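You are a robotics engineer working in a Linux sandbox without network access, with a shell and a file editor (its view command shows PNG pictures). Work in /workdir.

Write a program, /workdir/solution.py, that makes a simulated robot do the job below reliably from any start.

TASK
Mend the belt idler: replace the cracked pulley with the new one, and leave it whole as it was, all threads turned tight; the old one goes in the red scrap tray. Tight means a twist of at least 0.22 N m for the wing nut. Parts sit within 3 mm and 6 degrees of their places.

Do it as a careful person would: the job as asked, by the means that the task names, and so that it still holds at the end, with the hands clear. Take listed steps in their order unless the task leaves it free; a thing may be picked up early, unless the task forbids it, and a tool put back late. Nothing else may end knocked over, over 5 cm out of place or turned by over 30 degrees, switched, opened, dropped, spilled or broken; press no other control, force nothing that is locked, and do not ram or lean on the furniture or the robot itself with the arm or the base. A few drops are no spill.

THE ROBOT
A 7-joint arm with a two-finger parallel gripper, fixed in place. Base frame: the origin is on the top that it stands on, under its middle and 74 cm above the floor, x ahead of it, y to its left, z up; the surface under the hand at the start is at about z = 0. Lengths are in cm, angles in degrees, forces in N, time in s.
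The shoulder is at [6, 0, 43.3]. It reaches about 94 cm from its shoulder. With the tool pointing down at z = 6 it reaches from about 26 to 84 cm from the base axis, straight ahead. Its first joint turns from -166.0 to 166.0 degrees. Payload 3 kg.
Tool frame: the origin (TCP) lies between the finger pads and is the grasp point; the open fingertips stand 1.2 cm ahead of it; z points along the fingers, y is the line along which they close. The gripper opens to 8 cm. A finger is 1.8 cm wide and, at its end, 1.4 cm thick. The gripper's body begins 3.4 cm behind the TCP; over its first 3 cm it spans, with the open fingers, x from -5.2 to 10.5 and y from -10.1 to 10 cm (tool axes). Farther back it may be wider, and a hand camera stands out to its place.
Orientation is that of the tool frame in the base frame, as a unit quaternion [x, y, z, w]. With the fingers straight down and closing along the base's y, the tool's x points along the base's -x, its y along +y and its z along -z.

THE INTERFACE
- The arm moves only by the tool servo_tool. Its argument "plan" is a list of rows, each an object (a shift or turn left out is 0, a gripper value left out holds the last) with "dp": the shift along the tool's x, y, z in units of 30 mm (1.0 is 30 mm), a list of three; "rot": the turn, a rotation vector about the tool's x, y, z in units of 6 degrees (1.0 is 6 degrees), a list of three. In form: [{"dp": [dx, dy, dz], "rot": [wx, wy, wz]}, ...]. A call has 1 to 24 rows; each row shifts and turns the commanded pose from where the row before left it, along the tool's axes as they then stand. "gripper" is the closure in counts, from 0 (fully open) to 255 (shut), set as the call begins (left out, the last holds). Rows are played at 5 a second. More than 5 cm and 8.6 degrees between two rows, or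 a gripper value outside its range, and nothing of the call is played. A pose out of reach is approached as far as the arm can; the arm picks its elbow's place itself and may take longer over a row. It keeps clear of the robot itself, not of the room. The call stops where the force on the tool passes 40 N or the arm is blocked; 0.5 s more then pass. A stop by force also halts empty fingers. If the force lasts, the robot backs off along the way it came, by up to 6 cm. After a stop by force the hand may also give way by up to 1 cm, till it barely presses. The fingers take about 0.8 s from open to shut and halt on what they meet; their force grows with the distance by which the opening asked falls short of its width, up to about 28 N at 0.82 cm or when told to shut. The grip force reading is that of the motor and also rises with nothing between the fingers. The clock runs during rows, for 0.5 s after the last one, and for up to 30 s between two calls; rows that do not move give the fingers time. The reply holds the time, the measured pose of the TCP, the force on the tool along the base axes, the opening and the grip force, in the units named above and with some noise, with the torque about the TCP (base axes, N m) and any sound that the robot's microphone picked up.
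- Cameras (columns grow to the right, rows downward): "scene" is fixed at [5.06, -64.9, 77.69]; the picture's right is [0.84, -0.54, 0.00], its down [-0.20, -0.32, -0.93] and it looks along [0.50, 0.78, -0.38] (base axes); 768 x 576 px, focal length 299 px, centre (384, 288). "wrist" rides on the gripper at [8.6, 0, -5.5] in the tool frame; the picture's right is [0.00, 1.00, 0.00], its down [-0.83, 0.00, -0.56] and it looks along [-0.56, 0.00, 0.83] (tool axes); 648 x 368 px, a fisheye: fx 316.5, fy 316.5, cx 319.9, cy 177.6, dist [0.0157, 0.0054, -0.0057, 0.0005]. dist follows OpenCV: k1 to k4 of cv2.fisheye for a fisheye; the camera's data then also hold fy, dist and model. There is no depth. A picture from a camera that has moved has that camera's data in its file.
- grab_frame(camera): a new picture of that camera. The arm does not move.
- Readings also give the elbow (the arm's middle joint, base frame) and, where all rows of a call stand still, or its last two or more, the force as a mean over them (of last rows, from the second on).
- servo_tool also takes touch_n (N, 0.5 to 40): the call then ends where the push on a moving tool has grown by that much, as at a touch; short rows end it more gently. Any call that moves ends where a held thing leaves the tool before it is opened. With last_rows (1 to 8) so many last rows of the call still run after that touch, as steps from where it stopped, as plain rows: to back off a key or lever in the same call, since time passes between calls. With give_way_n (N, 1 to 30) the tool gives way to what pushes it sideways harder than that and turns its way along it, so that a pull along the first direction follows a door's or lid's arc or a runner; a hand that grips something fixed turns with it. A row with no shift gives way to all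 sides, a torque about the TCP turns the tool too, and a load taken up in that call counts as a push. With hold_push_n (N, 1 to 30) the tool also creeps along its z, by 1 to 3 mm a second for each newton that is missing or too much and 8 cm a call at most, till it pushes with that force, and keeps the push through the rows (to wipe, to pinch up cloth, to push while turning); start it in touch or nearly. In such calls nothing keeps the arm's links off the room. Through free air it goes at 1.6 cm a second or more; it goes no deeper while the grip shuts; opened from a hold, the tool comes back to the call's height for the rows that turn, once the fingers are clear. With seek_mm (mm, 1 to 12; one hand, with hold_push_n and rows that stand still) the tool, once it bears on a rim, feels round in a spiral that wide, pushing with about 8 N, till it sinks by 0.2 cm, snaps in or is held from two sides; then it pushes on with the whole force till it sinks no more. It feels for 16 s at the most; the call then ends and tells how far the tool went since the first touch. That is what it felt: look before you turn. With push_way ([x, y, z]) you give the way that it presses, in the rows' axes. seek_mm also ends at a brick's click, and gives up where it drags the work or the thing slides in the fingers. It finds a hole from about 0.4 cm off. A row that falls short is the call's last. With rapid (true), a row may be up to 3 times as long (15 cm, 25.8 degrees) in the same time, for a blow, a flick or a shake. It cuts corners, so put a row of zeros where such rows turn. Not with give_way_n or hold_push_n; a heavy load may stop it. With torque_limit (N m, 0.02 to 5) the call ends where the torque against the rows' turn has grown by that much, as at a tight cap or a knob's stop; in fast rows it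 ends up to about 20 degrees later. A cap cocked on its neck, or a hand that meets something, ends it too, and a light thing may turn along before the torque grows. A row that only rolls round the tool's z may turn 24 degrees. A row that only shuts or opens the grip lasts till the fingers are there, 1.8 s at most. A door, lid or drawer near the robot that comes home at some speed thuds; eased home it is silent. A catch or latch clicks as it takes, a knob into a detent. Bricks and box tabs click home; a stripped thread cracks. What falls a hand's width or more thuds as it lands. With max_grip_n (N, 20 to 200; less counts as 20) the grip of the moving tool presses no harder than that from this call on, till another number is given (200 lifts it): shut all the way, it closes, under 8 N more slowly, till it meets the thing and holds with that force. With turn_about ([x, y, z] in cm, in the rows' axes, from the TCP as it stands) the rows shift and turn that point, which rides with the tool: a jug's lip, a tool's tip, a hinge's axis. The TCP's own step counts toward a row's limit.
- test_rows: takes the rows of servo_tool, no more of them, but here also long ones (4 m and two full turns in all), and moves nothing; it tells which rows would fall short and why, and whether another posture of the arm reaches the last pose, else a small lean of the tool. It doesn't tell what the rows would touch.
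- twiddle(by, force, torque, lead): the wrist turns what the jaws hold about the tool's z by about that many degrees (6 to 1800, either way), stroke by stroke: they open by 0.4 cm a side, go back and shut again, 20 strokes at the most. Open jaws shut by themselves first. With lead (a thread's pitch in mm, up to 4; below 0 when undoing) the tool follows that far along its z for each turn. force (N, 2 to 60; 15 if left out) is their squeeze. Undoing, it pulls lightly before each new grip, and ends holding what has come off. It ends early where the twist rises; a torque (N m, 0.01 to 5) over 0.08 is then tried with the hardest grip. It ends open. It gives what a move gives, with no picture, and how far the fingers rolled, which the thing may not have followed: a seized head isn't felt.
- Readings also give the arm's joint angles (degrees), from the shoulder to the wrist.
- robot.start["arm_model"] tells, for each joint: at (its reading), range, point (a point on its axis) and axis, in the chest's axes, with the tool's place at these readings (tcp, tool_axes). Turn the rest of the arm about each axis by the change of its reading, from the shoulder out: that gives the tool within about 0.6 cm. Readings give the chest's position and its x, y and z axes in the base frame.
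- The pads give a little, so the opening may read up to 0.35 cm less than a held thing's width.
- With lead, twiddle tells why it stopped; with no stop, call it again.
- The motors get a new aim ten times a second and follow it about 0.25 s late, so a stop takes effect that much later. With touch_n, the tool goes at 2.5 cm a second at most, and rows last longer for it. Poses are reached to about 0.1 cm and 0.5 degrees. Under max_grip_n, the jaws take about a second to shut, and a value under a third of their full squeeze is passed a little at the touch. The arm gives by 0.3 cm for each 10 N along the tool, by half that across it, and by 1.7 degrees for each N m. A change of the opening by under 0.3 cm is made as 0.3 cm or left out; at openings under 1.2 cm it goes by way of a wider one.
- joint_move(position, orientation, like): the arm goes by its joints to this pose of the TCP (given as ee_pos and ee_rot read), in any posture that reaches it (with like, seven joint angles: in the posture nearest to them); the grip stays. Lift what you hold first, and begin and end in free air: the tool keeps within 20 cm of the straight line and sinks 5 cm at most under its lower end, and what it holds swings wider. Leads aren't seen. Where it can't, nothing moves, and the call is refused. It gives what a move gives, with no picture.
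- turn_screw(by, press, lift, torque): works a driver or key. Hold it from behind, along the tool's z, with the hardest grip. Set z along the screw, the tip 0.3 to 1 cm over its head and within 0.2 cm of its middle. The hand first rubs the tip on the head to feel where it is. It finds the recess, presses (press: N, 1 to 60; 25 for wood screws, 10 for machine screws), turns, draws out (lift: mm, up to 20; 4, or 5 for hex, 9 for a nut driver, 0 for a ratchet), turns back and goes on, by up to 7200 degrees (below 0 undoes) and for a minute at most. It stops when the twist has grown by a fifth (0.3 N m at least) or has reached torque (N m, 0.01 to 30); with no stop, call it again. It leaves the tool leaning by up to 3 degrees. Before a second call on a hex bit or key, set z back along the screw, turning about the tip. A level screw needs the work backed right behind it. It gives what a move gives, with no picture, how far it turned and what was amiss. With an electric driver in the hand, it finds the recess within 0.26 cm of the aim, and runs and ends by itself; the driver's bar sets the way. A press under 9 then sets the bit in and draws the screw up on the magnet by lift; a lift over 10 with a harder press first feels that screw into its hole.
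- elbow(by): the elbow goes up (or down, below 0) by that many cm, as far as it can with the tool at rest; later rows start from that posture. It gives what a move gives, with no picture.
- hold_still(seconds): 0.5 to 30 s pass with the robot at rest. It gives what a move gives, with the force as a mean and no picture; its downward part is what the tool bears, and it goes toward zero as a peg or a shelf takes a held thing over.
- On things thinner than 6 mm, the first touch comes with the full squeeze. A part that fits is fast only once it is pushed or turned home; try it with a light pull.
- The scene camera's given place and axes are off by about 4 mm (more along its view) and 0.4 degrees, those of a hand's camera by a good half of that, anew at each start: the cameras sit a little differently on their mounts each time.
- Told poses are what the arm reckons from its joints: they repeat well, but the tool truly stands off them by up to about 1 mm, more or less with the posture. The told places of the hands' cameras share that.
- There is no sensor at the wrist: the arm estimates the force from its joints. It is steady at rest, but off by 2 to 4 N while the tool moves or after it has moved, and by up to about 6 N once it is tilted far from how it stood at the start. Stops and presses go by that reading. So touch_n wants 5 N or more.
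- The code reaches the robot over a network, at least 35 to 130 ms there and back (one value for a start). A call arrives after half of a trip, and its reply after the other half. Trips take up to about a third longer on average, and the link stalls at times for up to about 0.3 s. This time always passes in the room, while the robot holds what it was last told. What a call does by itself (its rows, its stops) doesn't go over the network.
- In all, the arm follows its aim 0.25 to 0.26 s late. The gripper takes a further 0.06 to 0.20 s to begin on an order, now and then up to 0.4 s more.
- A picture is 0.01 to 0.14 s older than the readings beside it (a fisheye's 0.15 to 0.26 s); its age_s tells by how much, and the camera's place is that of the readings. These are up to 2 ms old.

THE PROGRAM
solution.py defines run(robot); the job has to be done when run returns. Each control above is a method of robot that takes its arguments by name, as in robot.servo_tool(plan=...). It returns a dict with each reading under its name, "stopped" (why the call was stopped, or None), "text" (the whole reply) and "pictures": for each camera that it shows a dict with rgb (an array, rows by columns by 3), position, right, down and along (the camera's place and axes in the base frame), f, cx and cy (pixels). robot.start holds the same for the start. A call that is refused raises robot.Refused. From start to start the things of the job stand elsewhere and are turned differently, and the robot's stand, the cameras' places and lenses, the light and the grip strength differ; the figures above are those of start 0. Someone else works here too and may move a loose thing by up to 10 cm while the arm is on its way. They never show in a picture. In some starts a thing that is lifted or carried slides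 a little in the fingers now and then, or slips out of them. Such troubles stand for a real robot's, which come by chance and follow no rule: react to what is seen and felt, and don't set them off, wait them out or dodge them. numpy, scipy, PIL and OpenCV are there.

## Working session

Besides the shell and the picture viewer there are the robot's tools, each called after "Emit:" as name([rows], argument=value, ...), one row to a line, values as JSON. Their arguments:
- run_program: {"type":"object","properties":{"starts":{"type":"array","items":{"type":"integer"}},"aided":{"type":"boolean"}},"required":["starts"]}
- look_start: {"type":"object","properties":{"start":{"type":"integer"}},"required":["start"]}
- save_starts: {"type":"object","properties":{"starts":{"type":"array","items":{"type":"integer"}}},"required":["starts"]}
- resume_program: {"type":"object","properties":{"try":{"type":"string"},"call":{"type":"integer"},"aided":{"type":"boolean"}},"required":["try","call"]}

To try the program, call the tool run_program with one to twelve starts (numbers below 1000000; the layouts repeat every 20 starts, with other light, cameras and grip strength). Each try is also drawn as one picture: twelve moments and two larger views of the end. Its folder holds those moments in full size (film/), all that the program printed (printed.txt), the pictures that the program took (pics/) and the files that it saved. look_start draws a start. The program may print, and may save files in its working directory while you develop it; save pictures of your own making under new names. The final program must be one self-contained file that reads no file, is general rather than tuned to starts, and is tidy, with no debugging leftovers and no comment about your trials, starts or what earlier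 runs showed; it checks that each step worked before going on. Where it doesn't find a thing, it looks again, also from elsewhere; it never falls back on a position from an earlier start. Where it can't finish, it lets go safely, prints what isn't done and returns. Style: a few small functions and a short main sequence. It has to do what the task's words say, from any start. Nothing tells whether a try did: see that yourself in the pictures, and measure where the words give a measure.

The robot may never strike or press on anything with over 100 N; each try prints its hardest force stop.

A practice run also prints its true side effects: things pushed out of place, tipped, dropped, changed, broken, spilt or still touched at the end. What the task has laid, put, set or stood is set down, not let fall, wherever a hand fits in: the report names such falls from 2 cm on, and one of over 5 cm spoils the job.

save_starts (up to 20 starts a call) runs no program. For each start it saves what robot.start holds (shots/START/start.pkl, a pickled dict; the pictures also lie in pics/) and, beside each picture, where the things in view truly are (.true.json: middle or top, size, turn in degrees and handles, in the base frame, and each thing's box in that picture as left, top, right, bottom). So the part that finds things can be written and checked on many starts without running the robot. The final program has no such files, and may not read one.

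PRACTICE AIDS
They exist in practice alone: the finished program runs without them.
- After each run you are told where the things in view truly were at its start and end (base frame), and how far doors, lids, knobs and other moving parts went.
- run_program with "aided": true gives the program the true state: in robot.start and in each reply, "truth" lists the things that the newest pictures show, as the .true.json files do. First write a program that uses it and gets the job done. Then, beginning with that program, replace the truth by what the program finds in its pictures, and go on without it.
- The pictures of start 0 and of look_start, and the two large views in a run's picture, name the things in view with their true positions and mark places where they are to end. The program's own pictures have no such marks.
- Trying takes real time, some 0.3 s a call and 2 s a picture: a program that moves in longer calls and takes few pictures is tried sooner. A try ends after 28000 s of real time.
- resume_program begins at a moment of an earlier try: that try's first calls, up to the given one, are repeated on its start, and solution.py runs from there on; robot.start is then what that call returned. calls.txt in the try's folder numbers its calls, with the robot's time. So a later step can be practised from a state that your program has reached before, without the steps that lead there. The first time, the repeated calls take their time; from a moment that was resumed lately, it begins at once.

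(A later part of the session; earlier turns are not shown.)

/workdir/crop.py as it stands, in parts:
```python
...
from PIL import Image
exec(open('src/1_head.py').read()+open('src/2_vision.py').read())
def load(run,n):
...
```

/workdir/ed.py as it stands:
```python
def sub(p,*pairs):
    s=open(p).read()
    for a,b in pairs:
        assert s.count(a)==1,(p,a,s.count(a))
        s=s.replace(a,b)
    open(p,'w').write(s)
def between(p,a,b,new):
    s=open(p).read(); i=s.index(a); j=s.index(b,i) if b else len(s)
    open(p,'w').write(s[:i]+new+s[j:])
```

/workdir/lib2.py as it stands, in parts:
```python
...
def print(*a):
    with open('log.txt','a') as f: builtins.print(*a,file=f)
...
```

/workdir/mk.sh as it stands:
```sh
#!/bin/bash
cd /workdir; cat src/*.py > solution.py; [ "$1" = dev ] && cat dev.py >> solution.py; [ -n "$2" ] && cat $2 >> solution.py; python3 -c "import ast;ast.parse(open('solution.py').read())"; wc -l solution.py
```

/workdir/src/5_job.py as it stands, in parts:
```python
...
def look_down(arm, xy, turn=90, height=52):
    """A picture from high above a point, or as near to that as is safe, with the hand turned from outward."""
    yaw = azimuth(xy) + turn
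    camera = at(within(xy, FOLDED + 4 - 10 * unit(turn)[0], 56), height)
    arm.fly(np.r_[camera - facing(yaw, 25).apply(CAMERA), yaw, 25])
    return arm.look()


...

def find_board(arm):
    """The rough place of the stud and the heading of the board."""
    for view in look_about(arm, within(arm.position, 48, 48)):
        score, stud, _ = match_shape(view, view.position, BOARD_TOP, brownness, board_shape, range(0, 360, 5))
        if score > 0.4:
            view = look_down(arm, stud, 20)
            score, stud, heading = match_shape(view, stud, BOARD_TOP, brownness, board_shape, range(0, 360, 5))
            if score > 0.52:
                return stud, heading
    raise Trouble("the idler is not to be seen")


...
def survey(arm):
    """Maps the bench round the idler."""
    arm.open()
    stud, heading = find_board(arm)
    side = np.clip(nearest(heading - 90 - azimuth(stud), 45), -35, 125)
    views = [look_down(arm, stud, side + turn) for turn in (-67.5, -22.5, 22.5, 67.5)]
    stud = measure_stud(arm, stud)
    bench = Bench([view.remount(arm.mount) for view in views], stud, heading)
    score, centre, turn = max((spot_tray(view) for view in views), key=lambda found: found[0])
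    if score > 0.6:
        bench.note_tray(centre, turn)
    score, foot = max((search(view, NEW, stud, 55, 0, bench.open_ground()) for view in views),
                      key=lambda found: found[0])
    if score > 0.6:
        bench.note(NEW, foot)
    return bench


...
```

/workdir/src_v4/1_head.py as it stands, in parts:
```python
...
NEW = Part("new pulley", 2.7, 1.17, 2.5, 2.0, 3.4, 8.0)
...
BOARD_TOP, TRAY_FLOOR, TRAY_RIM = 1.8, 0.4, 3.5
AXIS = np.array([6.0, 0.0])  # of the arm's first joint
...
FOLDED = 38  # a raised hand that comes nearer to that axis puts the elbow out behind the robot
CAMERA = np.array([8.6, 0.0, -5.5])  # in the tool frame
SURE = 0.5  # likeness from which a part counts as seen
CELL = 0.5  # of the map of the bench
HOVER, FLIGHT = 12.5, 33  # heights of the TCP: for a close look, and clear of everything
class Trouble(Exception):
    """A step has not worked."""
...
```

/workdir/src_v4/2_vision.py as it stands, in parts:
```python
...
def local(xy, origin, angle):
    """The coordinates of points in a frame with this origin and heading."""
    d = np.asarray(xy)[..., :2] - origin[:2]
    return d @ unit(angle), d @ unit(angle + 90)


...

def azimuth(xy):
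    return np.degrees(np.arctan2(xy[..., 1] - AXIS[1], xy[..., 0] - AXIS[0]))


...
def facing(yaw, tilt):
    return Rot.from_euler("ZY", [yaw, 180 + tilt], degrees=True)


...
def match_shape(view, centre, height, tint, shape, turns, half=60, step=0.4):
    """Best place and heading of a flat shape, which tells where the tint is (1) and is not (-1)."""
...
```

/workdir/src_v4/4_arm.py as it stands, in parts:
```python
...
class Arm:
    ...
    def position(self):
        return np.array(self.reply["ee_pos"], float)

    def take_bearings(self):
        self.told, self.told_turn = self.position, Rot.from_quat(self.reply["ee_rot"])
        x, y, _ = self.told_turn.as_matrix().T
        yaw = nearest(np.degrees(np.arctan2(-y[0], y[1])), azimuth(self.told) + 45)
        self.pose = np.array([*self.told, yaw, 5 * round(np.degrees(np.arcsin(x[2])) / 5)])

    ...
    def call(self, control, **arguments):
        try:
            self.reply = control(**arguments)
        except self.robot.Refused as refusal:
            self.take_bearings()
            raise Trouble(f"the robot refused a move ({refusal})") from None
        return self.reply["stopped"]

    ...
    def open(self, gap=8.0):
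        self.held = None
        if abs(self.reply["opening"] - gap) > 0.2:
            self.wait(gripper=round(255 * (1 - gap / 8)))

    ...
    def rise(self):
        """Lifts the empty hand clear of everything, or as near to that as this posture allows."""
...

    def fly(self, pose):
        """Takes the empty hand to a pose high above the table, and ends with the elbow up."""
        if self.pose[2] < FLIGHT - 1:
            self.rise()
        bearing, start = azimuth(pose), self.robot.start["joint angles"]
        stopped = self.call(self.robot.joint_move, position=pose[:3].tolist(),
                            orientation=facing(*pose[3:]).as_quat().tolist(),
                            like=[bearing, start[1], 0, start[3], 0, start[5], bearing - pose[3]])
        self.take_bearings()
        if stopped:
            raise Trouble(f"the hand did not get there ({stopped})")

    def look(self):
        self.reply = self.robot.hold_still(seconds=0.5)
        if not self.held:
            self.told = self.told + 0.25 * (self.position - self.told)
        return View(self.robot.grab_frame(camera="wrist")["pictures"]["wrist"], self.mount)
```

```bash
cd /workdir && python3 - <<'E'
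from ed import *
sub('src/1_head.py',
('''CAMERA = np.array([8.6, 0.0, -5.5])  # in the tool frame
''','''MAST = np.array([-17.0, 17.5])  # stands on the robot's base plate
PAST_MAST = [(30, -55, 88, 125, 50, 70, 60), (135, -10, 45, 125, 0, 65, -45), (135, -25, 45, 55, 0, 0, -45),
             (135, -25, -75, 55, 0, 0, -45), (60, -10, 0, 125, 0, 65, -45)]  # joint angles
CAMERA = np.array([8.6, 0.0, -5.5])  # in the tool frame
'''))
between('src/4_arm.py','    def fly(self, pose):','    def look(self):','''    def swing(self, position, turn, like):
        """Goes by the joints, to the posture nearest to these joint angles."""
        stopped = self.call(self.robot.joint_move, position=position.tolist(),
                            orientation=turn.as_quat().tolist(), like=list(like))
        self.take_bearings()
        if stopped:
            raise Trouble(f"the hand did not get there ({stopped})")

    def fly(self, pose):
        """Takes the empty hand to a pose high above the table, and ends with the elbow up."""
        if self.pose[2] < FLIGHT - 1:
            self.rise()
        bearing, start = azimuth(pose), self.robot.start["joint angles"]
        self.swing(pose[:3], facing(*pose[3:]), [bearing, start[1], 0, start[3], 0, start[5], bearing - pose[3]])

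    def bend(self, posture):
        """Goes to these joint angles in small steps."""
        model = self.robot.start["arm_model"]
        for angles in np.linspace(self.reply["joint angles"], posture, 5)[1:]:
            tcp, turn = np.array(model["tcp"]), Rot.from_matrix(np.transpose(model["tool_axes"]))
            for point, axis, change in reversed(list(zip(model["point"], model["axis"], angles - model["at"]))):
                joint = Rot.from_rotvec(np.multiply(axis, change), degrees=True)
                tcp, turn = point + joint.apply(tcp - point), joint * turn
            self.swing(tcp + self.reply["chest position"], turn, angles.tolist())

    def unhook(self):
        """Frees an arm that reaches round behind the mast: it stretches up, turns and comes down in front."""
        elbow = np.array(self.reply["elbow"])
        ahead, left = local(MAST, elbow, azimuth(self.position, elbow))
        if ahead > 0 and left < 9:
            for posture in PAST_MAST:
                self.bend(posture)

''')
sub('src/2_vision.py',('''def azimuth(xy):
    return np.degrees(np.arctan2(xy[..., 1] - AXIS[1], xy[..., 0] - AXIS[0]))''','''def azimuth(xy, origin=AXIS):
    return np.degrees(np.arctan2(xy[..., 1] - origin[1], xy[..., 0] - origin[0]))'''))
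sub('src/5_job.py',
('''        if score > 0.4:
            view = look_down(arm, stud, 20)
            score, stud, heading = match_shape(view, stud, BOARD_TOP, brownness, board_shape, range(0, 360, 5))
            if score > 0.52:
                return stud, heading
''','''        if score > 0.4:
            with suppress(Trouble):
                score, stud, heading = spot_board(look_down(arm, stud, 20), stud)
                if score > 0.52:
                    return stud, heading
'''),
('''        score, stud, _ = match_shape(view, view.position, BOARD_TOP, brownness, board_shape, range(0, 360, 5))
''','''        score, stud, _ = spot_board(view, view.position)
'''),
('''def find_board(arm):''','''def spot_board(view, near):
    return match_shape(view, near, BOARD_TOP, brownness, board_shape, range(0, 360, 5))


def find_board(arm):'''),
('''    arm.open()
    stud, heading = find_board(arm)''','''    arm.open()
    arm.unhook()
    stud, heading = find_board(arm)'''))
E
grep -n "self.robot.start\[\"joint" src/*.py
cat > probe.py <<'E'

STEPS=[]
_s0=survey
def survey(arm):
    b=_s0(arm); print(b.stud.round(1),b.heading,b.tray and b.tray[0].round(0),b.places.get(NEW,np.zeros(1)).round(0),np.round(arm.reply['joint angles']).astype(int).tolist()); return b
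E
bash mk.sh dev probe.py
```

```text
src/4_arm.py:147:        bearing, start = azimuth(pose), self.robot.start["joint angles"]
1222 solution.py
```

```bash
cd /workdir && python3 - <<'E'
from ed import *
sub('src/4_arm.py',('''        bearing, start = azimuth(pose), self.robot.start["joint angles"]
        self.swing(pose[:3], facing(*pose[3:]), [bearing, start[1], 0, start[3], 0, start[5], bearing - pose[3]])
''','''        self.swing(pose[:3], facing(*pose[3:]), [azimuth(pose), 0, 0, 135, 0, 45, azimuth(pose) - pose[3]])
'''))
E
bash mk.sh dev probe.py
```

```text
1221 solution.py
```

Emit:
run_program(starts=[214,734,394,674,781,861,803,823,774,563], aided=true)

```text
start 214: the program ran to its end; ended at 86 s after 64 calls; force stops 0; side effects: none; picture: runs/064_start214/film.png
truly, at the start (base frame, cm): new pulley middle [3.0, 42.9, 1.3], turned 84.0 degrees; spacer collar middle [21.6, 58.3, 6.6], turned 45.0 degrees; wing nut middle [21.6, 58.3, 8.4], turned 45.0 degrees; cracked pulley middle [21.6, 58.3, 4.7], turned 45.0 degrees; red scrap tray top [35.9, 73.5, 0.4], turned 80.0 degrees; oil can middle [-46.0, 48.8, 7.9], turned 57.0 degrees
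truly, at the end (base frame, cm): new pulley middle [3.0, 42.9, 1.3], turned 84.0 degrees; spacer collar middle [21.6, 58.3, 6.6], turned 45.0 degrees; wing nut middle [21.6, 58.3, 8.4], turned 45.0 degrees; cracked pulley middle [21.6, 58.3, 4.7], turned 45.0 degrees; red scrap tray top [35.9, 73.5, 0.4], turned 80.0 degrees; scrap tray middle [35.9, 73.5, 1.8], turned 80.0 degrees; leaflet middle [1.4, 80.5, 13.3], turned 54.0 degrees; ribbon reel middle [30.4, 21.9, 0.9], turned 36.0 degrees
[21.6 58.3] 45 [36. 73.] [ 3. 43.  0.] [84, 43, -8, 111, 12, 26, -69]

start 734: the program ran to its end; ended at 85 s after 64 calls; force stops 0; side effects: none; picture: runs/064_start734/film.png
truly, at the start (base frame, cm): new pulley middle [3.0, 42.9, 1.3], turned 84.0 degrees; wing nut middle [21.6, 58.3, 8.4], turned 45.0 degrees; cracked pulley middle [21.6, 58.3, 4.7], turned 45.0 degrees; red scrap tray top [35.9, 73.5, 0.4], turned 80.0 degrees
truly, at the end (base frame, cm): new pulley middle [3.0, 42.9, 1.3], turned 84.0 degrees; spacer collar middle [21.6, 58.3, 6.6], turned 45.0 degrees; wing nut middle [21.6, 58.3, 8.4], turned 45.0 degrees; cracked pulley middle [21.6, 58.3, 4.7], turned 45.0 degrees; red scrap tray top [35.9, 73.5, 0.4], turned 80.0 degrees; scrap tray middle [35.9, 73.5, 1.8], turned 80.0 degrees; leaflet middle [1.4, 80.5, 13.3], turned 54.0 degrees; ribbon reel middle [30.4, 21.9, 0.9], turned 36.0 degrees
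[21.5 58.3] 45 [36. 73.] [ 3. 43.  0.] [85, 44, -9, 112, 13, 26, -68]

start 394: the program ran to its end; ended at 60 s after 47 calls; force stops 0; side effects: none; picture: runs/064_start394/film.png
truly, at the start (base frame, cm): new pulley middle [3.0, 42.9, 1.3], turned 84.0 degrees; spacer collar middle [21.6, 58.3, 6.6], turned 45.0 degrees; wing nut middle [21.6, 58.3, 8.4], turned 45.0 degrees; cracked pulley middle [21.6, 58.3, 4.7], turned 45.0 degrees; red scrap tray top [35.9, 73.5, 0.4], turned 80.0 degrees; oil can middle [-46.0, 48.8, 7.9], turned 57.0 degrees
truly, at the end (base frame, cm): new pulley middle [3.0, 42.9, 1.3], turned 84.0 degrees; spacer collar middle [21.6, 58.3, 6.6], turned 45.0 degrees; wing nut middle [21.6, 58.3, 8.4], turned 45.0 degrees; cracked pulley middle [21.6, 58.3, 4.7], turned 45.0 degrees; red scrap tray top [35.9, 73.5, 0.4], turned 80.0 degrees; scrap tray middle [35.9, 73.5, 1.8], turned 80.0 degrees; leaflet middle [1.4, 80.5, 13.3], turned 54.0 degrees; ribbon reel middle [30.4, 21.9, 0.9], turned 36.0 degrees
[21.6 58.3] 45 [36. 73.] [ 3. 43.  0.] [85, 44, -9, 111, 14, 26, -66]

start 674: the program ran to its end; ended at 59 s after 47 calls; force stops 0; side effects: none; picture: runs/064_start674/film.png
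truly, at the start (base frame, cm): new pulley middle [3.0, 42.9, 1.3], turned 84.0 degrees; spacer collar middle [21.6, 58.3, 6.6], turned 45.0 degrees; wing nut middle [21.6, 58.3, 8.4], turned 45.0 degrees; cracked pulley middle [21.6, 58.3, 4.7], turned 45.0 degrees; red scrap tray top [35.9, 73.5, 0.4], turned 80.0 degrees; oil can middle [-46.0, 48.8, 7.9], turned 57.0 degrees
truly, at the end (base frame, cm): new pulley middle [3.0, 42.9, 1.3], turned 84.0 degrees; spacer collar middle [21.6, 58.3, 6.6], turned 45.0 degrees; wing nut middle [21.6, 58.3, 8.4], turned 45.0 degrees; cracked pulley middle [21.6, 58.3, 4.7], turned 45.0 degrees; red scrap tray top [35.9, 73.5, 0.4], turned 80.0 degrees; scrap tray middle [35.9, 73.5, 1.8], turned 80.0 degrees; leaflet middle [1.4, 80.5, 13.3], turned 54.0 degrees
[21.6 58.4] 45 [36. 73.] [ 3. 43.  0.] [85, 44, -9, 111, 13, 26, -66]

start 781: the program ran to its end; ended at 63 s after 49 calls; force stops 0; side effects: none; picture: runs/064_start781/film.png
truly, at the start (base frame, cm): new pulley middle [6.2, 35.8, 1.3], turned -36.0 degrees; spacer collar middle [21.6, 51.3, 6.6], turned 45.0 degrees; wing nut middle [21.6, 51.3, 8.4], turned 45.0 degrees; cracked pulley middle [21.6, 51.3, 4.7], turned 45.0 degrees; red scrap tray top [43.2, 56.2, 0.4], turned 85.0 degrees; leaflet middle [1.8, 69.8, 13.3], turned 54.0 degrees; oil can middle [-46.0, 41.7, 7.9], turned 57.0 degrees
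truly, at the end (base frame, cm): new pulley middle [6.2, 35.8, 1.3], turned -36.0 degrees; spacer collar middle [21.6, 51.3, 6.6], turned 45.0 degrees; wing nut middle [21.6, 51.3, 8.4], turned 45.0 degrees; cracked pulley middle [21.6, 51.3, 4.7], turned 45.0 degrees; red scrap tray top [43.2, 56.2, 0.4], turned 85.0 degrees; leaflet middle [1.8, 69.8, 13.3], turned 54.0 degrees; scrap tray middle [43.2, 56.2, 1.8], turned 85.0 degrees; ribbon reel middle [30.4, 14.8, 0.9], turned 36.0 degrees
[21.6 51.2] 45 [43. 56.] [ 6. 36.  0.] [93, 38, -16, 125, 29, 20, -82]

start 861: the program ran to its end; ended at 65 s after 49 calls; force stops 0; side effects: none; picture: runs/064_start861/film.png
truly, at the start (base frame, cm): new pulley middle [6.2, 35.8, 1.3], turned -36.0 degrees; spacer collar middle [21.6, 51.3, 6.6], turned 45.0 degrees; wing nut middle [21.6, 51.3, 8.4], turned 45.0 degrees; cracked pulley middle [21.6, 51.3, 4.7], turned 45.0 degrees; red scrap tray top [43.2, 56.2, 0.4], turned 85.0 degrees; leaflet middle [1.8, 69.8, 13.3], turned 54.0 degrees
truly, at the end (base frame, cm): new pulley middle [6.2, 35.8, 1.3], turned -36.0 degrees; spacer collar middle [21.6, 51.3, 6.6], turned 45.0 degrees; wing nut middle [21.6, 51.3, 8.4], turned 45.0 degrees; cracked pulley middle [21.6, 51.3, 4.7], turned 45.0 degrees; red scrap tray top [43.2, 56.2, 0.4], turned 85.0 degrees; leaflet middle [1.8, 69.8, 13.3], turned 54.0 degrees; scrap tray middle [43.2, 56.2, 1.8], turned 85.0 degrees; ribbon reel middle [30.4, 14.8, 0.9], turned 36.0 degrees
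[21.6 51.3] 45 [43. 56.] [ 6. 36.  0.] [93, 38, -16, 125, 30, 21, -83]

start 803: the program ran to its end; ended at 59 s after 46 calls; force stops 0; side effects: none; picture: runs/064_start803/film.png
truly, at the start (base frame, cm): new pulley middle [15.5, 29.0, 1.3], turned 85.0 degrees; spacer collar middle [21.6, 51.3, 6.6], turned 45.0 degrees; wing nut middle [21.6, 51.3, 8.4], turned 45.0 degrees; cracked pulley middle [21.6, 51.3, 4.7], turned 45.0 degrees; red scrap tray top [45.4, 58.0, 0.4], turned 68.0 degrees; leaflet middle [-4.1, 69.6, 13.3], turned 30.0 degrees
truly, at the end (base frame, cm): new pulley middle [15.5, 29.0, 1.3], turned 85.0 degrees; spacer collar middle [21.6, 51.3, 6.6], turned 45.0 degrees; wing nut middle [21.6, 51.3, 8.4], turned 45.0 degrees; cracked pulley middle [21.6, 51.3, 4.7], turned 45.0 degrees; red scrap tray top [45.4, 58.0, 0.4], turned 68.0 degrees; scrap tray middle [45.4, 58.0, 1.8], turned 68.0 degrees; leaflet middle [-4.1, 69.6, 13.3], turned 30.0 degrees; ribbon reel middle [30.4, 14.8, 0.9], turned 36.0 degrees
[21.6 51.3] 45 [45. 58.] [15. 29.  0.] [93, 38, -17, 125, 30, 21, -84]

start 823: the program ran to its end; ended at 63 s after 49 calls; force stops 0; side effects: none; picture: runs/064_start823/film.png
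truly, at the start (base frame, cm): new pulley middle [15.5, 29.0, 1.3], turned 85.0 degrees; spacer collar middle [21.6, 51.3, 6.6], turned 45.0 degrees; wing nut middle [21.6, 51.3, 8.4], turned 45.0 degrees; cracked pulley middle [21.6, 51.3, 4.7], turned 45.0 degrees; red scrap tray top [45.4, 58.0, 0.4], turned 68.0 degrees; leaflet middle [-4.1, 69.6, 13.3], turned 30.0 degrees; oil can middle [-46.0, 41.7, 7.9], turned 57.0 degrees
truly, at the end (base frame, cm): new pulley middle [15.5, 29.0, 1.3], turned 85.0 degrees; spacer collar middle [21.6, 51.3, 6.6], turned 45.0 degrees; wing nut middle [21.6, 51.3, 8.4], turned 45.0 degrees; cracked pulley middle [21.6, 51.3, 4.7], turned 45.0 degrees; red scrap tray top [45.4, 58.0, 0.4], turned 68.0 degrees; scrap tray middle [45.4, 58.0, 1.8], turned 68.0 degrees; leaflet middle [-4.1, 69.6, 13.3], turned 30.0 degrees; ribbon reel middle [30.4, 14.8, 0.9], turned 36.0 degrees
[21.5 51.3] 45 [45. 58.] [15. 29.  0.] [94, 39, -17, 124, 31, 21, -81]

start 774: the program ran to its end; ended at 62 s after 49 calls; force stops 0; side effects: none; picture: runs/064_start774/film.png
truly, at the start (base frame, cm): new pulley middle [3.0, 42.9, 1.3], turned 84.0 degrees; spacer collar middle [21.6, 58.3, 6.6], turned 45.0 degrees; wing nut middle [21.6, 58.3, 8.4], turned 45.0 degrees; cracked pulley middle [21.6, 58.3, 4.7], turned 45.0 degrees; red scrap tray top [35.9, 73.5, 0.4], turned 80.0 degrees
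truly, at the end (base frame, cm): new pulley middle [3.0, 42.9, 1.3], turned 84.0 degrees; spacer collar middle [21.6, 58.3, 6.6], turned 45.0 degrees; wing nut middle [21.6, 58.3, 8.4], turned 45.0 degrees; cracked pulley middle [21.6, 58.3, 4.7], turned 45.0 degrees; red scrap tray top [35.9, 73.5, 0.4], turned 80.0 degrees; scrap tray middle [35.9, 73.5, 1.8], turned 80.0 degrees; leaflet middle [1.4, 80.5, 13.3], turned 54.0 degrees; ribbon reel middle [30.4, 21.9, 0.9], turned 36.0 degrees
[21.6 58.3] 45 [36. 73.] [ 3. 43.  0.] [85, 44, -9, 111, 14, 27, -70]

start 563: the program ran to its end; ended at 63 s after 45 calls; force stops 0; side effects: none; picture: runs/064_start563/film.png
truly, at the start (base frame, cm): new pulley middle [15.5, 29.0, 1.3], turned 85.0 degrees; spacer collar middle [21.6, 51.3, 6.6], turned 45.0 degrees; wing nut middle [21.6, 51.3, 8.4], turned 45.0 degrees; cracked pulley middle [21.6, 51.3, 4.7], turned 45.0 degrees; red scrap tray top [45.4, 58.0, 0.4], turned 68.0 degrees; leaflet middle [-4.1, 69.6, 13.3], turned 30.0 degrees
truly, at the end (base frame, cm): new pulley middle [15.5, 29.0, 1.3], turned 85.0 degrees; spacer collar middle [21.6, 51.3, 6.6], turned 45.0 degrees; wing nut middle [21.6, 51.3, 8.4], turned 45.0 degrees; cracked pulley middle [21.6, 51.3, 4.7], turned 45.0 degrees; red scrap tray top [45.4, 58.0, 0.4], turned 68.0 degrees; scrap tray middle [45.4, 58.0, 1.8], turned 68.0 degrees; leaflet middle [-4.1, 69.6, 13.3], turned 30.0 degrees; ribbon reel middle [30.4, 14.8, 0.9], turned 36.0 degrees
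[21.6 51.2] 45 [45. 58.] [16. 29.  0.] [94, 38, -17, 125, 31, 21, -83]
```

```bash
cd /workdir && bash mk.sh && wc -l solution.py && awk 'length>120' solution.py | wc -l && python -m pyflakes solution.py 2>/dev/null; sed -n 1,330p solution.py
```

```text
1167 solution.py
1167 solution.py
0
"""Mend the belt idler: swap the cracked pulley for the new one and do the wing nut up again.

Lengths are in cm and angles in degrees, in the base frame unless a name says otherwise.
A pose is (x, y, z, yaw, tilt). The yaw is the heading in which the hand's camera looks; the
jaws close across that heading. A positive tilt raises the camera, so that it looks down more.
"""
from contextlib import suppress
from dataclasses import dataclass
from itertools import product

import cv2
import numpy as np
from scipy import ndimage
from scipy.optimize import least_squares, minimize
from scipy.spatial.transform import Rotation as Rot


@dataclass(frozen=True)
class Part:
    """A round part with a flat top and a bore."""
    name: str
    radius: float
    core: float  # radius of the dark middle of its top
    height: float
    hold: float  # height of the TCP above its foot in a grip
    seat: float  # height of its foot on the stud
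    gap: float  # opening of the jaws that passes over it
    channel: int = 2  # the colour in which its middle stands out best


NUT = Part("wing nut", 0.78, 0.43, 1.1, 1.4, 7.2, 5.8)
COLLAR = Part("collar", 1.2, 0.47, 1.2, 1.4, 6.0, 5.0)
OLD = Part("cracked pulley", 2.7, 0.8, 2.5, 2.0, 3.4, 8.0, channel=0)
NEW = Part("new pulley", 2.7, 1.17, 2.5, 2.0, 3.4, 8.0)
WING = np.array([(0.82, 1.38), (1.36, 2.27), (1.95, 2.3), (2.17, 1.49), (1.66, 0.61), (0.82, 0.39)])  # radius, height
RESTS = ((90, 17), (90, -17), (117, 0))  # tilt and roll of a nut that has fallen over

STUD_TIP = 8.35
THREAD_START = 7.95  # height of the nut's foot where the thread takes it
PITCH = 0.125
TWIST = 0.55  # N m; well over the 0.22 asked for, since the reading is rough
BOARD_TOP, TRAY_FLOOR, TRAY_RIM = 1.8, 0.4, 3.5
AXIS = np.array([6.0, 0.0])  # of the arm's first joint
EASY = (26, 76)  # distances from that axis at which the upright hand can turn freely
FOLDED = 38  # a raised hand that comes nearer to that axis puts the elbow out behind the robot
MAST = np.array([-17.0, 17.5])  # stands on the robot's base plate
PAST_MAST = [(30, -55, 88, 125, 50, 70, 60), (135, -10, 45, 125, 0, 65, -45), (135, -25, 45, 55, 0, 0, -45),
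             (135, -25, -75, 55, 0, 0, -45), (60, -10, 0, 125, 0, 65, -45)]  # joint angles
CAMERA = np.array([8.6, 0.0, -5.5])  # in the tool frame
SURE = 0.5  # likeness from which a part counts as seen
CELL = 0.5  # of the map of the bench
HOVER, FLIGHT = 12.5, 33  # heights of the TCP: for a close look, and clear of everything


class Trouble(Exception):
    """A step has not worked."""


class Lost(Trouble):
    """A search of the whole table has not found a part."""


class Slip(Trouble):
    def __init__(self, part):
        super().__init__(f"the {part.name} slipped out of the fingers")
        self.part = part


# ---------------------------------------------------------------- geometry

def unit(angle):
    return np.stack([np.cos(np.radians(angle)), np.sin(np.radians(angle))], -1)


def at(xy, z):
    xy = np.asarray(xy, float)[..., :2]
    return np.concatenate([xy, np.broadcast_to(z, xy.shape[:-1])[..., None]], -1)


def local(xy, origin, angle):
    """The coordinates of points in a frame with this origin and heading."""
    d = np.asarray(xy)[..., :2] - origin[:2]
    return d @ unit(angle), d @ unit(angle + 90)


def square(centre, half, step):
    ticks = np.arange(-round(half / step), round(half / step) + 1) * step
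    return np.stack(np.meshgrid(ticks, ticks), -1) + np.asarray(centre)[:2]


def ring(radius, count=24):
    return at(radius * unit(np.arange(count) * 360 / count), 0)


def box(x, y, left, right, half_width):
    return (x > left) & (x < right) & (abs(y) < half_width)


def apart(a, b):
    return np.linalg.norm(np.asarray(a)[..., :2] - np.asarray(b)[..., :2], axis=-1)


def azimuth(xy, origin=AXIS):
    return np.degrees(np.arctan2(xy[..., 1] - origin[1], xy[..., 0] - origin[0]))


def within(xy, near, far):
    """The point, moved along its radius from the robot until its distance is within these bounds."""
    return AXIS + np.clip(apart(xy, AXIS), near, far)[..., None] * unit(azimuth(xy))


def nearest(angle, target, period=360):
    """The angle, changed by whole periods to lie nearest to the target."""
    return target + (angle - target + period / 2) % period - period / 2


def facing(yaw, tilt):
    return Rot.from_euler("ZY", [yaw, 180 + tilt], degrees=True)


def slanted(slant):
    """The turn about a level axis that has this rotation vector, in radians."""
    return Rot.from_rotvec([*slant, 0])


def line(start, end, step, turn=7.5):
    """Poses from start to end, no farther apart than the step and the turn."""
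    change = np.asarray(end) - start
    count = max(np.linalg.norm(change[:3]) / step, np.linalg.norm(change[3:]) / turn, 1)
    return np.linspace(start, end, int(np.ceil(count)) + 1)


def climb(score, start, step):
    """The nearest maximum of a score."""
    simplex = np.vstack([start, start + step * np.eye(len(start))])
    return minimize(lambda x: -score(x), start, method="Nelder-Mead",
                    options=dict(initial_simplex=simplex, xatol=0.002, fatol=1e-4)).x


# ---------------------------------------------------------------- pictures

def sample(image, pixels):
    flat = np.asarray(pixels).reshape(-1, 2).T[::-1]
    layers = [ndimage.map_coordinates(layer, flat, order=1, mode="nearest") for layer in np.moveaxis(image, -1, 0)]
    return np.stack(layers, -1).reshape(*pixels.shape[:-1], -1)


class View:
    """A picture of the hand camera; `mount` corrects the camera's shift and turn on the hand."""

    def __init__(self, picture, mount=np.zeros(6)):
        self.picture = picture
        self.remount(mount)
        self.log = np.log(cv2.GaussianBlur(picture["rgb"].astype(np.float32), (0, 0), 0.8) + 8)
        cast = (self.log - self.log[..., 1:2])[:240, 100:550].reshape(-1, 3)
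        grey = cast[abs(cast).max(1) < 0.35]
        self.log -= np.median(grey, 0) if len(grey) > 0.2 * len(cast) else 0
        gx, gy = (cv2.Sobel(self.log, cv2.CV_32F, *order, scale=1 / 8) for order in ((1, 0), (0, 1)))
        xx, yy, xy = (gx * gx).mean(2), (gy * gy).mean(2), (gx * gy).mean(2)
        self.edges = np.dstack([xx - yy, 2 * xy]) / (xx + yy + 0.04 ** 2)[..., None]

    def remount(self, mount):
        axes = np.array([self.picture[key] for key in ("right", "down", "along")]).T
        self.position = self.picture["position"] + axes @ mount[:3]
        self.axes = axes @ Rot.from_rotvec(mount[3:], degrees=True).as_matrix()
        return self

    def project(self, points):
        x, y, z = np.moveaxis((points - self.position) @ self.axes, -1, 0)
        r, p = np.hypot(x, y) + 1e-9, self.picture
        theta = np.arctan2(r, z)
        bent = theta * np.polyval([*p["dist"][::-1], 1], theta ** 2) / r
        return np.stack([p["cx"] + p["f"] * bent * x, p["cy"] + p["fy"] * bent * y], -1)

    def shows(self, points):
        """Whether points lie in the picture and clear of the open fingers."""
        u, v = np.moveaxis(self.project(points), -1, 0)
        return (abs(u - 324) < 290) & (v > 2) & ((v < 245) | (abs(u - 324) < 95) & (v < 365))

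    def colour(self, points):
        """Logarithms of red, green and blue."""
        return sample(self.log, self.project(points))

    def edge_fit(self, points, tangents):
        """From -1 to 1: how well the picture has edges through the points along the tangents."""
        pixels = self.project(points)
        du, dv = np.moveaxis(self.project(points + 0.01 * tangents) - pixels, -1, 0)
        edges = sample(self.edges, pixels)
        return (edges[..., 0] * (dv * dv - du * du) - edges[..., 1] * 2 * du * dv) / (du * du + dv * dv + 1e-12)


def ramp(value, low, high):
    return np.clip((value - low) / (high - low), 0, 1)


def redness(log):
    return ramp(log[..., 0] - log[..., 1] - abs(log[..., 1] - log[..., 2]), 0.25, 0.45)


def brownness(log):
    warmth = log[..., 0] - log[..., 2]
    return ramp(warmth, 0.25, 0.55) * ramp(log[..., 0] - log[..., 1] - 0.2 * warmth, 0, 0.07) * (1 - redness(log))


def blueness(log):
    return ramp(log[..., 2] - log[..., 0], 0.15, 0.4) * ramp(log[..., 1] - log[..., 0], -0.1, 0.1)


def greyness(log):
    return ramp(np.ptp(log, axis=-1), 0.6, 0.3)


TINTS = {NUT: greyness, COLLAR: blueness, OLD: brownness, NEW: greyness}


def match_shape(view, centre, height, tint, shape, turns, half=60, step=0.4):
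    """Best place and heading of a flat shape, which tells where the tint is (1) and is not (-1)."""
    grid, patch = square(centre, half, step), square((0, 0), 50 * step, step)
    seen = view.shows(at(grid, height))
    image = ((2 * tint(view.colour(at(grid, height))) - 1) * seen).astype(np.float32)
    best = (-1, None, None)
    for angle in turns:
        kernel = shape(*local(patch, np.zeros(2), angle)).astype(np.float32)
        kernel /= 2 * np.where(kernel > 0, kernel[kernel > 0].sum(), -kernel[kernel < 0].sum())
        scores = cv2.filter2D(image, -1, kernel, borderType=cv2.BORDER_CONSTANT)
        peak = np.unravel_index(scores.argmax(), scores.shape)
        best = max(best, (scores[peak], grid[peak], angle), key=lambda found: found[0])
    return best


def board_shape(x, y):
    """The wooden board with its steel arm and bracket; the stud is the origin."""
    steel = box(x, y, -14, -3, 1.5) | box(x, y - 0.5, -14, -8, 4)
    return 2 * (box(x, y, -16, 7, 6) & ~steel) - 1 * box(x, y, -17.5, 8.5, 7.5)


def tray_shape(x, y):
    """The tray, whatever lies in its middle."""
    return 2 * box(x, y, -8.4, 8.4, 6.9) - 1 * box(x, y, -4, 4, 3) - 1 * box(x, y, -10, 10, 8.5)


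def edge_shape(x, y):
    """The collar as it stands on its edge; x is its axis."""
    return 2 * box(x, y, -0.75, 0.75, 1.2) - 1 * box(x, y, -1.5, 1.5, 1.9)


def core_contrast(view, part, tops, circle):
    """From -1 to 1: how well the picture has the part's dark middle at each of these points."""
    tops = np.asarray(tops)[..., None, :]
    pixel = 1.2 * np.linalg.norm(tops - view.position, axis=-1, keepdims=True) / view.picture["f"]
    inside, outside = (view.colour(tops + (part.core + side * pixel) * circle) for side in (-1, 1))
    return np.tanh((outside - inside)[..., part.channel] / 0.4).mean(-1)


def likeness(view, part, tops, hollow=True, slant=(0, 0)):
    """Up to 1: how well the picture has the part's top about each of these points."""
    around, circle = np.asarray(tops)[..., None, :], slanted(slant).apply(ring(1))
    outline = view.edge_fit(around + part.radius * circle, np.roll(circle, len(circle) // 4, 0)).mean(-1)
    tint = TINTS[part](view.colour(around + (part.radius + part.core) / 2 * circle)).mean(-1)
    if not hollow:
        return outline * ramp(tint, 0.2, 0.7)
    return (core_contrast(view, part, tops, circle) + outline) / 2 * (0.4 + 0.6 * ramp(tint, 0.2, 0.7))


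def search(view, part, centre, half, floor, allowed=lambda xy: True):
    """The likeness and place of the best match for a part that stands on this floor near the centre."""
    step, top = part.core / 3, floor + part.height
    grid = square(centre, half, step)
    shade = view.colour(at(grid, top))[..., part.channel]
    radii = np.linalg.norm(square((0, 0), 5, 1), axis=-1)
    outside, inside = abs(radii - 4) < 0.7, abs(radii - 2.2) < 0.7
    dark = cv2.filter2D(shade, -1, outside / outside.sum() - inside / inside.sum())
    spots = (dark == ndimage.maximum_filter(dark, 3)) & view.shows(at(grid, top)) & allowed(grid)
    spots = grid[spots][np.argsort(-dark[spots])[:300]]
    places = at((spots[:, None] + square((0, 0), 2 * step, step / 2).reshape(-1, 2)).reshape(-1, 2), top)
    if not len(places):
        return 0, None
    scores = likeness(view, part, places)
    best = climb(lambda xy: core_contrast(view, part, at(xy, top), ring(1, 48)), places[scores.argmax(), :2], step / 4)
    return scores.max(), at(best, floor)


def dark_ovals(view, part, centre, half):
    """Outlines of dark patches that may be the part's middle, as points on a level plane."""
    grid = at(square(centre, half, part.core / 10), part.height + 1)
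    shade = view.colour(grid)[..., part.channel]
    for level in np.arange(shade.min(), shade.max(), 0.2):
        for outline in cv2.findContours(np.uint8(shade < level), cv2.RETR_LIST, cv2.CHAIN_APPROX_NONE)[0]:
            if 30 < len(outline) < 100 and cv2.contourArea(outline) > 0.9 * cv2.contourArea(cv2.convexHull(outline)):
                yield grid[outline[:, 0, 1], outline[:, 0, 0]]


def search_askew(view, part, centre, half):
    """The best match for a round part at any height and slant: likeness, middle, heading of its axis, and tilt."""
    def misfit(x, rays):
        axis, top = slanted(x[3:]).apply([0, 0, 1]), x[:3] - view.position
        return np.linalg.norm(rays * (top @ axis / (rays @ axis))[:, None] - top, axis=1) - part.core

    def score(x):
        return likeness(view, part, x[:3], slant=x[3:]) * (-0.5 < x[2] < STUD_TIP) * view.shows(x[:3])

    fits = [least_squares(misfit, np.r_[oval.mean(0), 0.5 * unit(angle)], args=[oval - view.position], max_nfev=12).x
            for oval in dark_ovals(view, part, centre, half) for angle in (0, 120, 240)]
    x = max([np.zeros(5), *(climb(score, x, 0.05) for x in sorted(fits, key=score)[-5:])], key=score)
    axis = slanted(x[3:]).apply([0, 0, 1])
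    axis *= np.sign((view.position - x[:3]) @ axis)
    if part is COLLAR:
        fit, middle, turn = match_shape(view, centre, part.radius, blueness, edge_shape, range(0, 180, 10), half, 0.1)
        if fit > score(x):
            return fit, at(middle, part.radius), turn, 90
    return score(x), x[:3] - part.height / 2 * axis, *np.degrees([np.arctan2(axis[1], axis[0]), np.arccos(axis[2])])


def wing_outline(heading, tilt=0, roll=0, faces=(1,)):
    """Points on the edges of the nut's wings, from the top of its hub, and the tangents there."""
    turn = Rot.from_euler("ZYZ", [heading, tilt, 90 + roll], degrees=True)
    corners = np.array([turn.apply([(side * radius, 0.17 * face, height - NUT.height) for radius, height in WING])
                        for side in (-1, 1) for face in faces])
    sides = np.diff(corners, axis=1)
    points = [corners[:, :-1] + share * sides for share in (0.2, 0.4, 0.6, 0.8)]
    return np.reshape(points, (-1, 3)), np.reshape([sides] * 4, (-1, 3))


def wing_fit(view, top, *attitude):
    points, tangents = wing_outline(*attitude)
    return view.edge_fit(top + points, tangents).mean()


def wings(view, foot):
    """How well the picture has the wings of a nut that stands at this point, and their heading."""
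```

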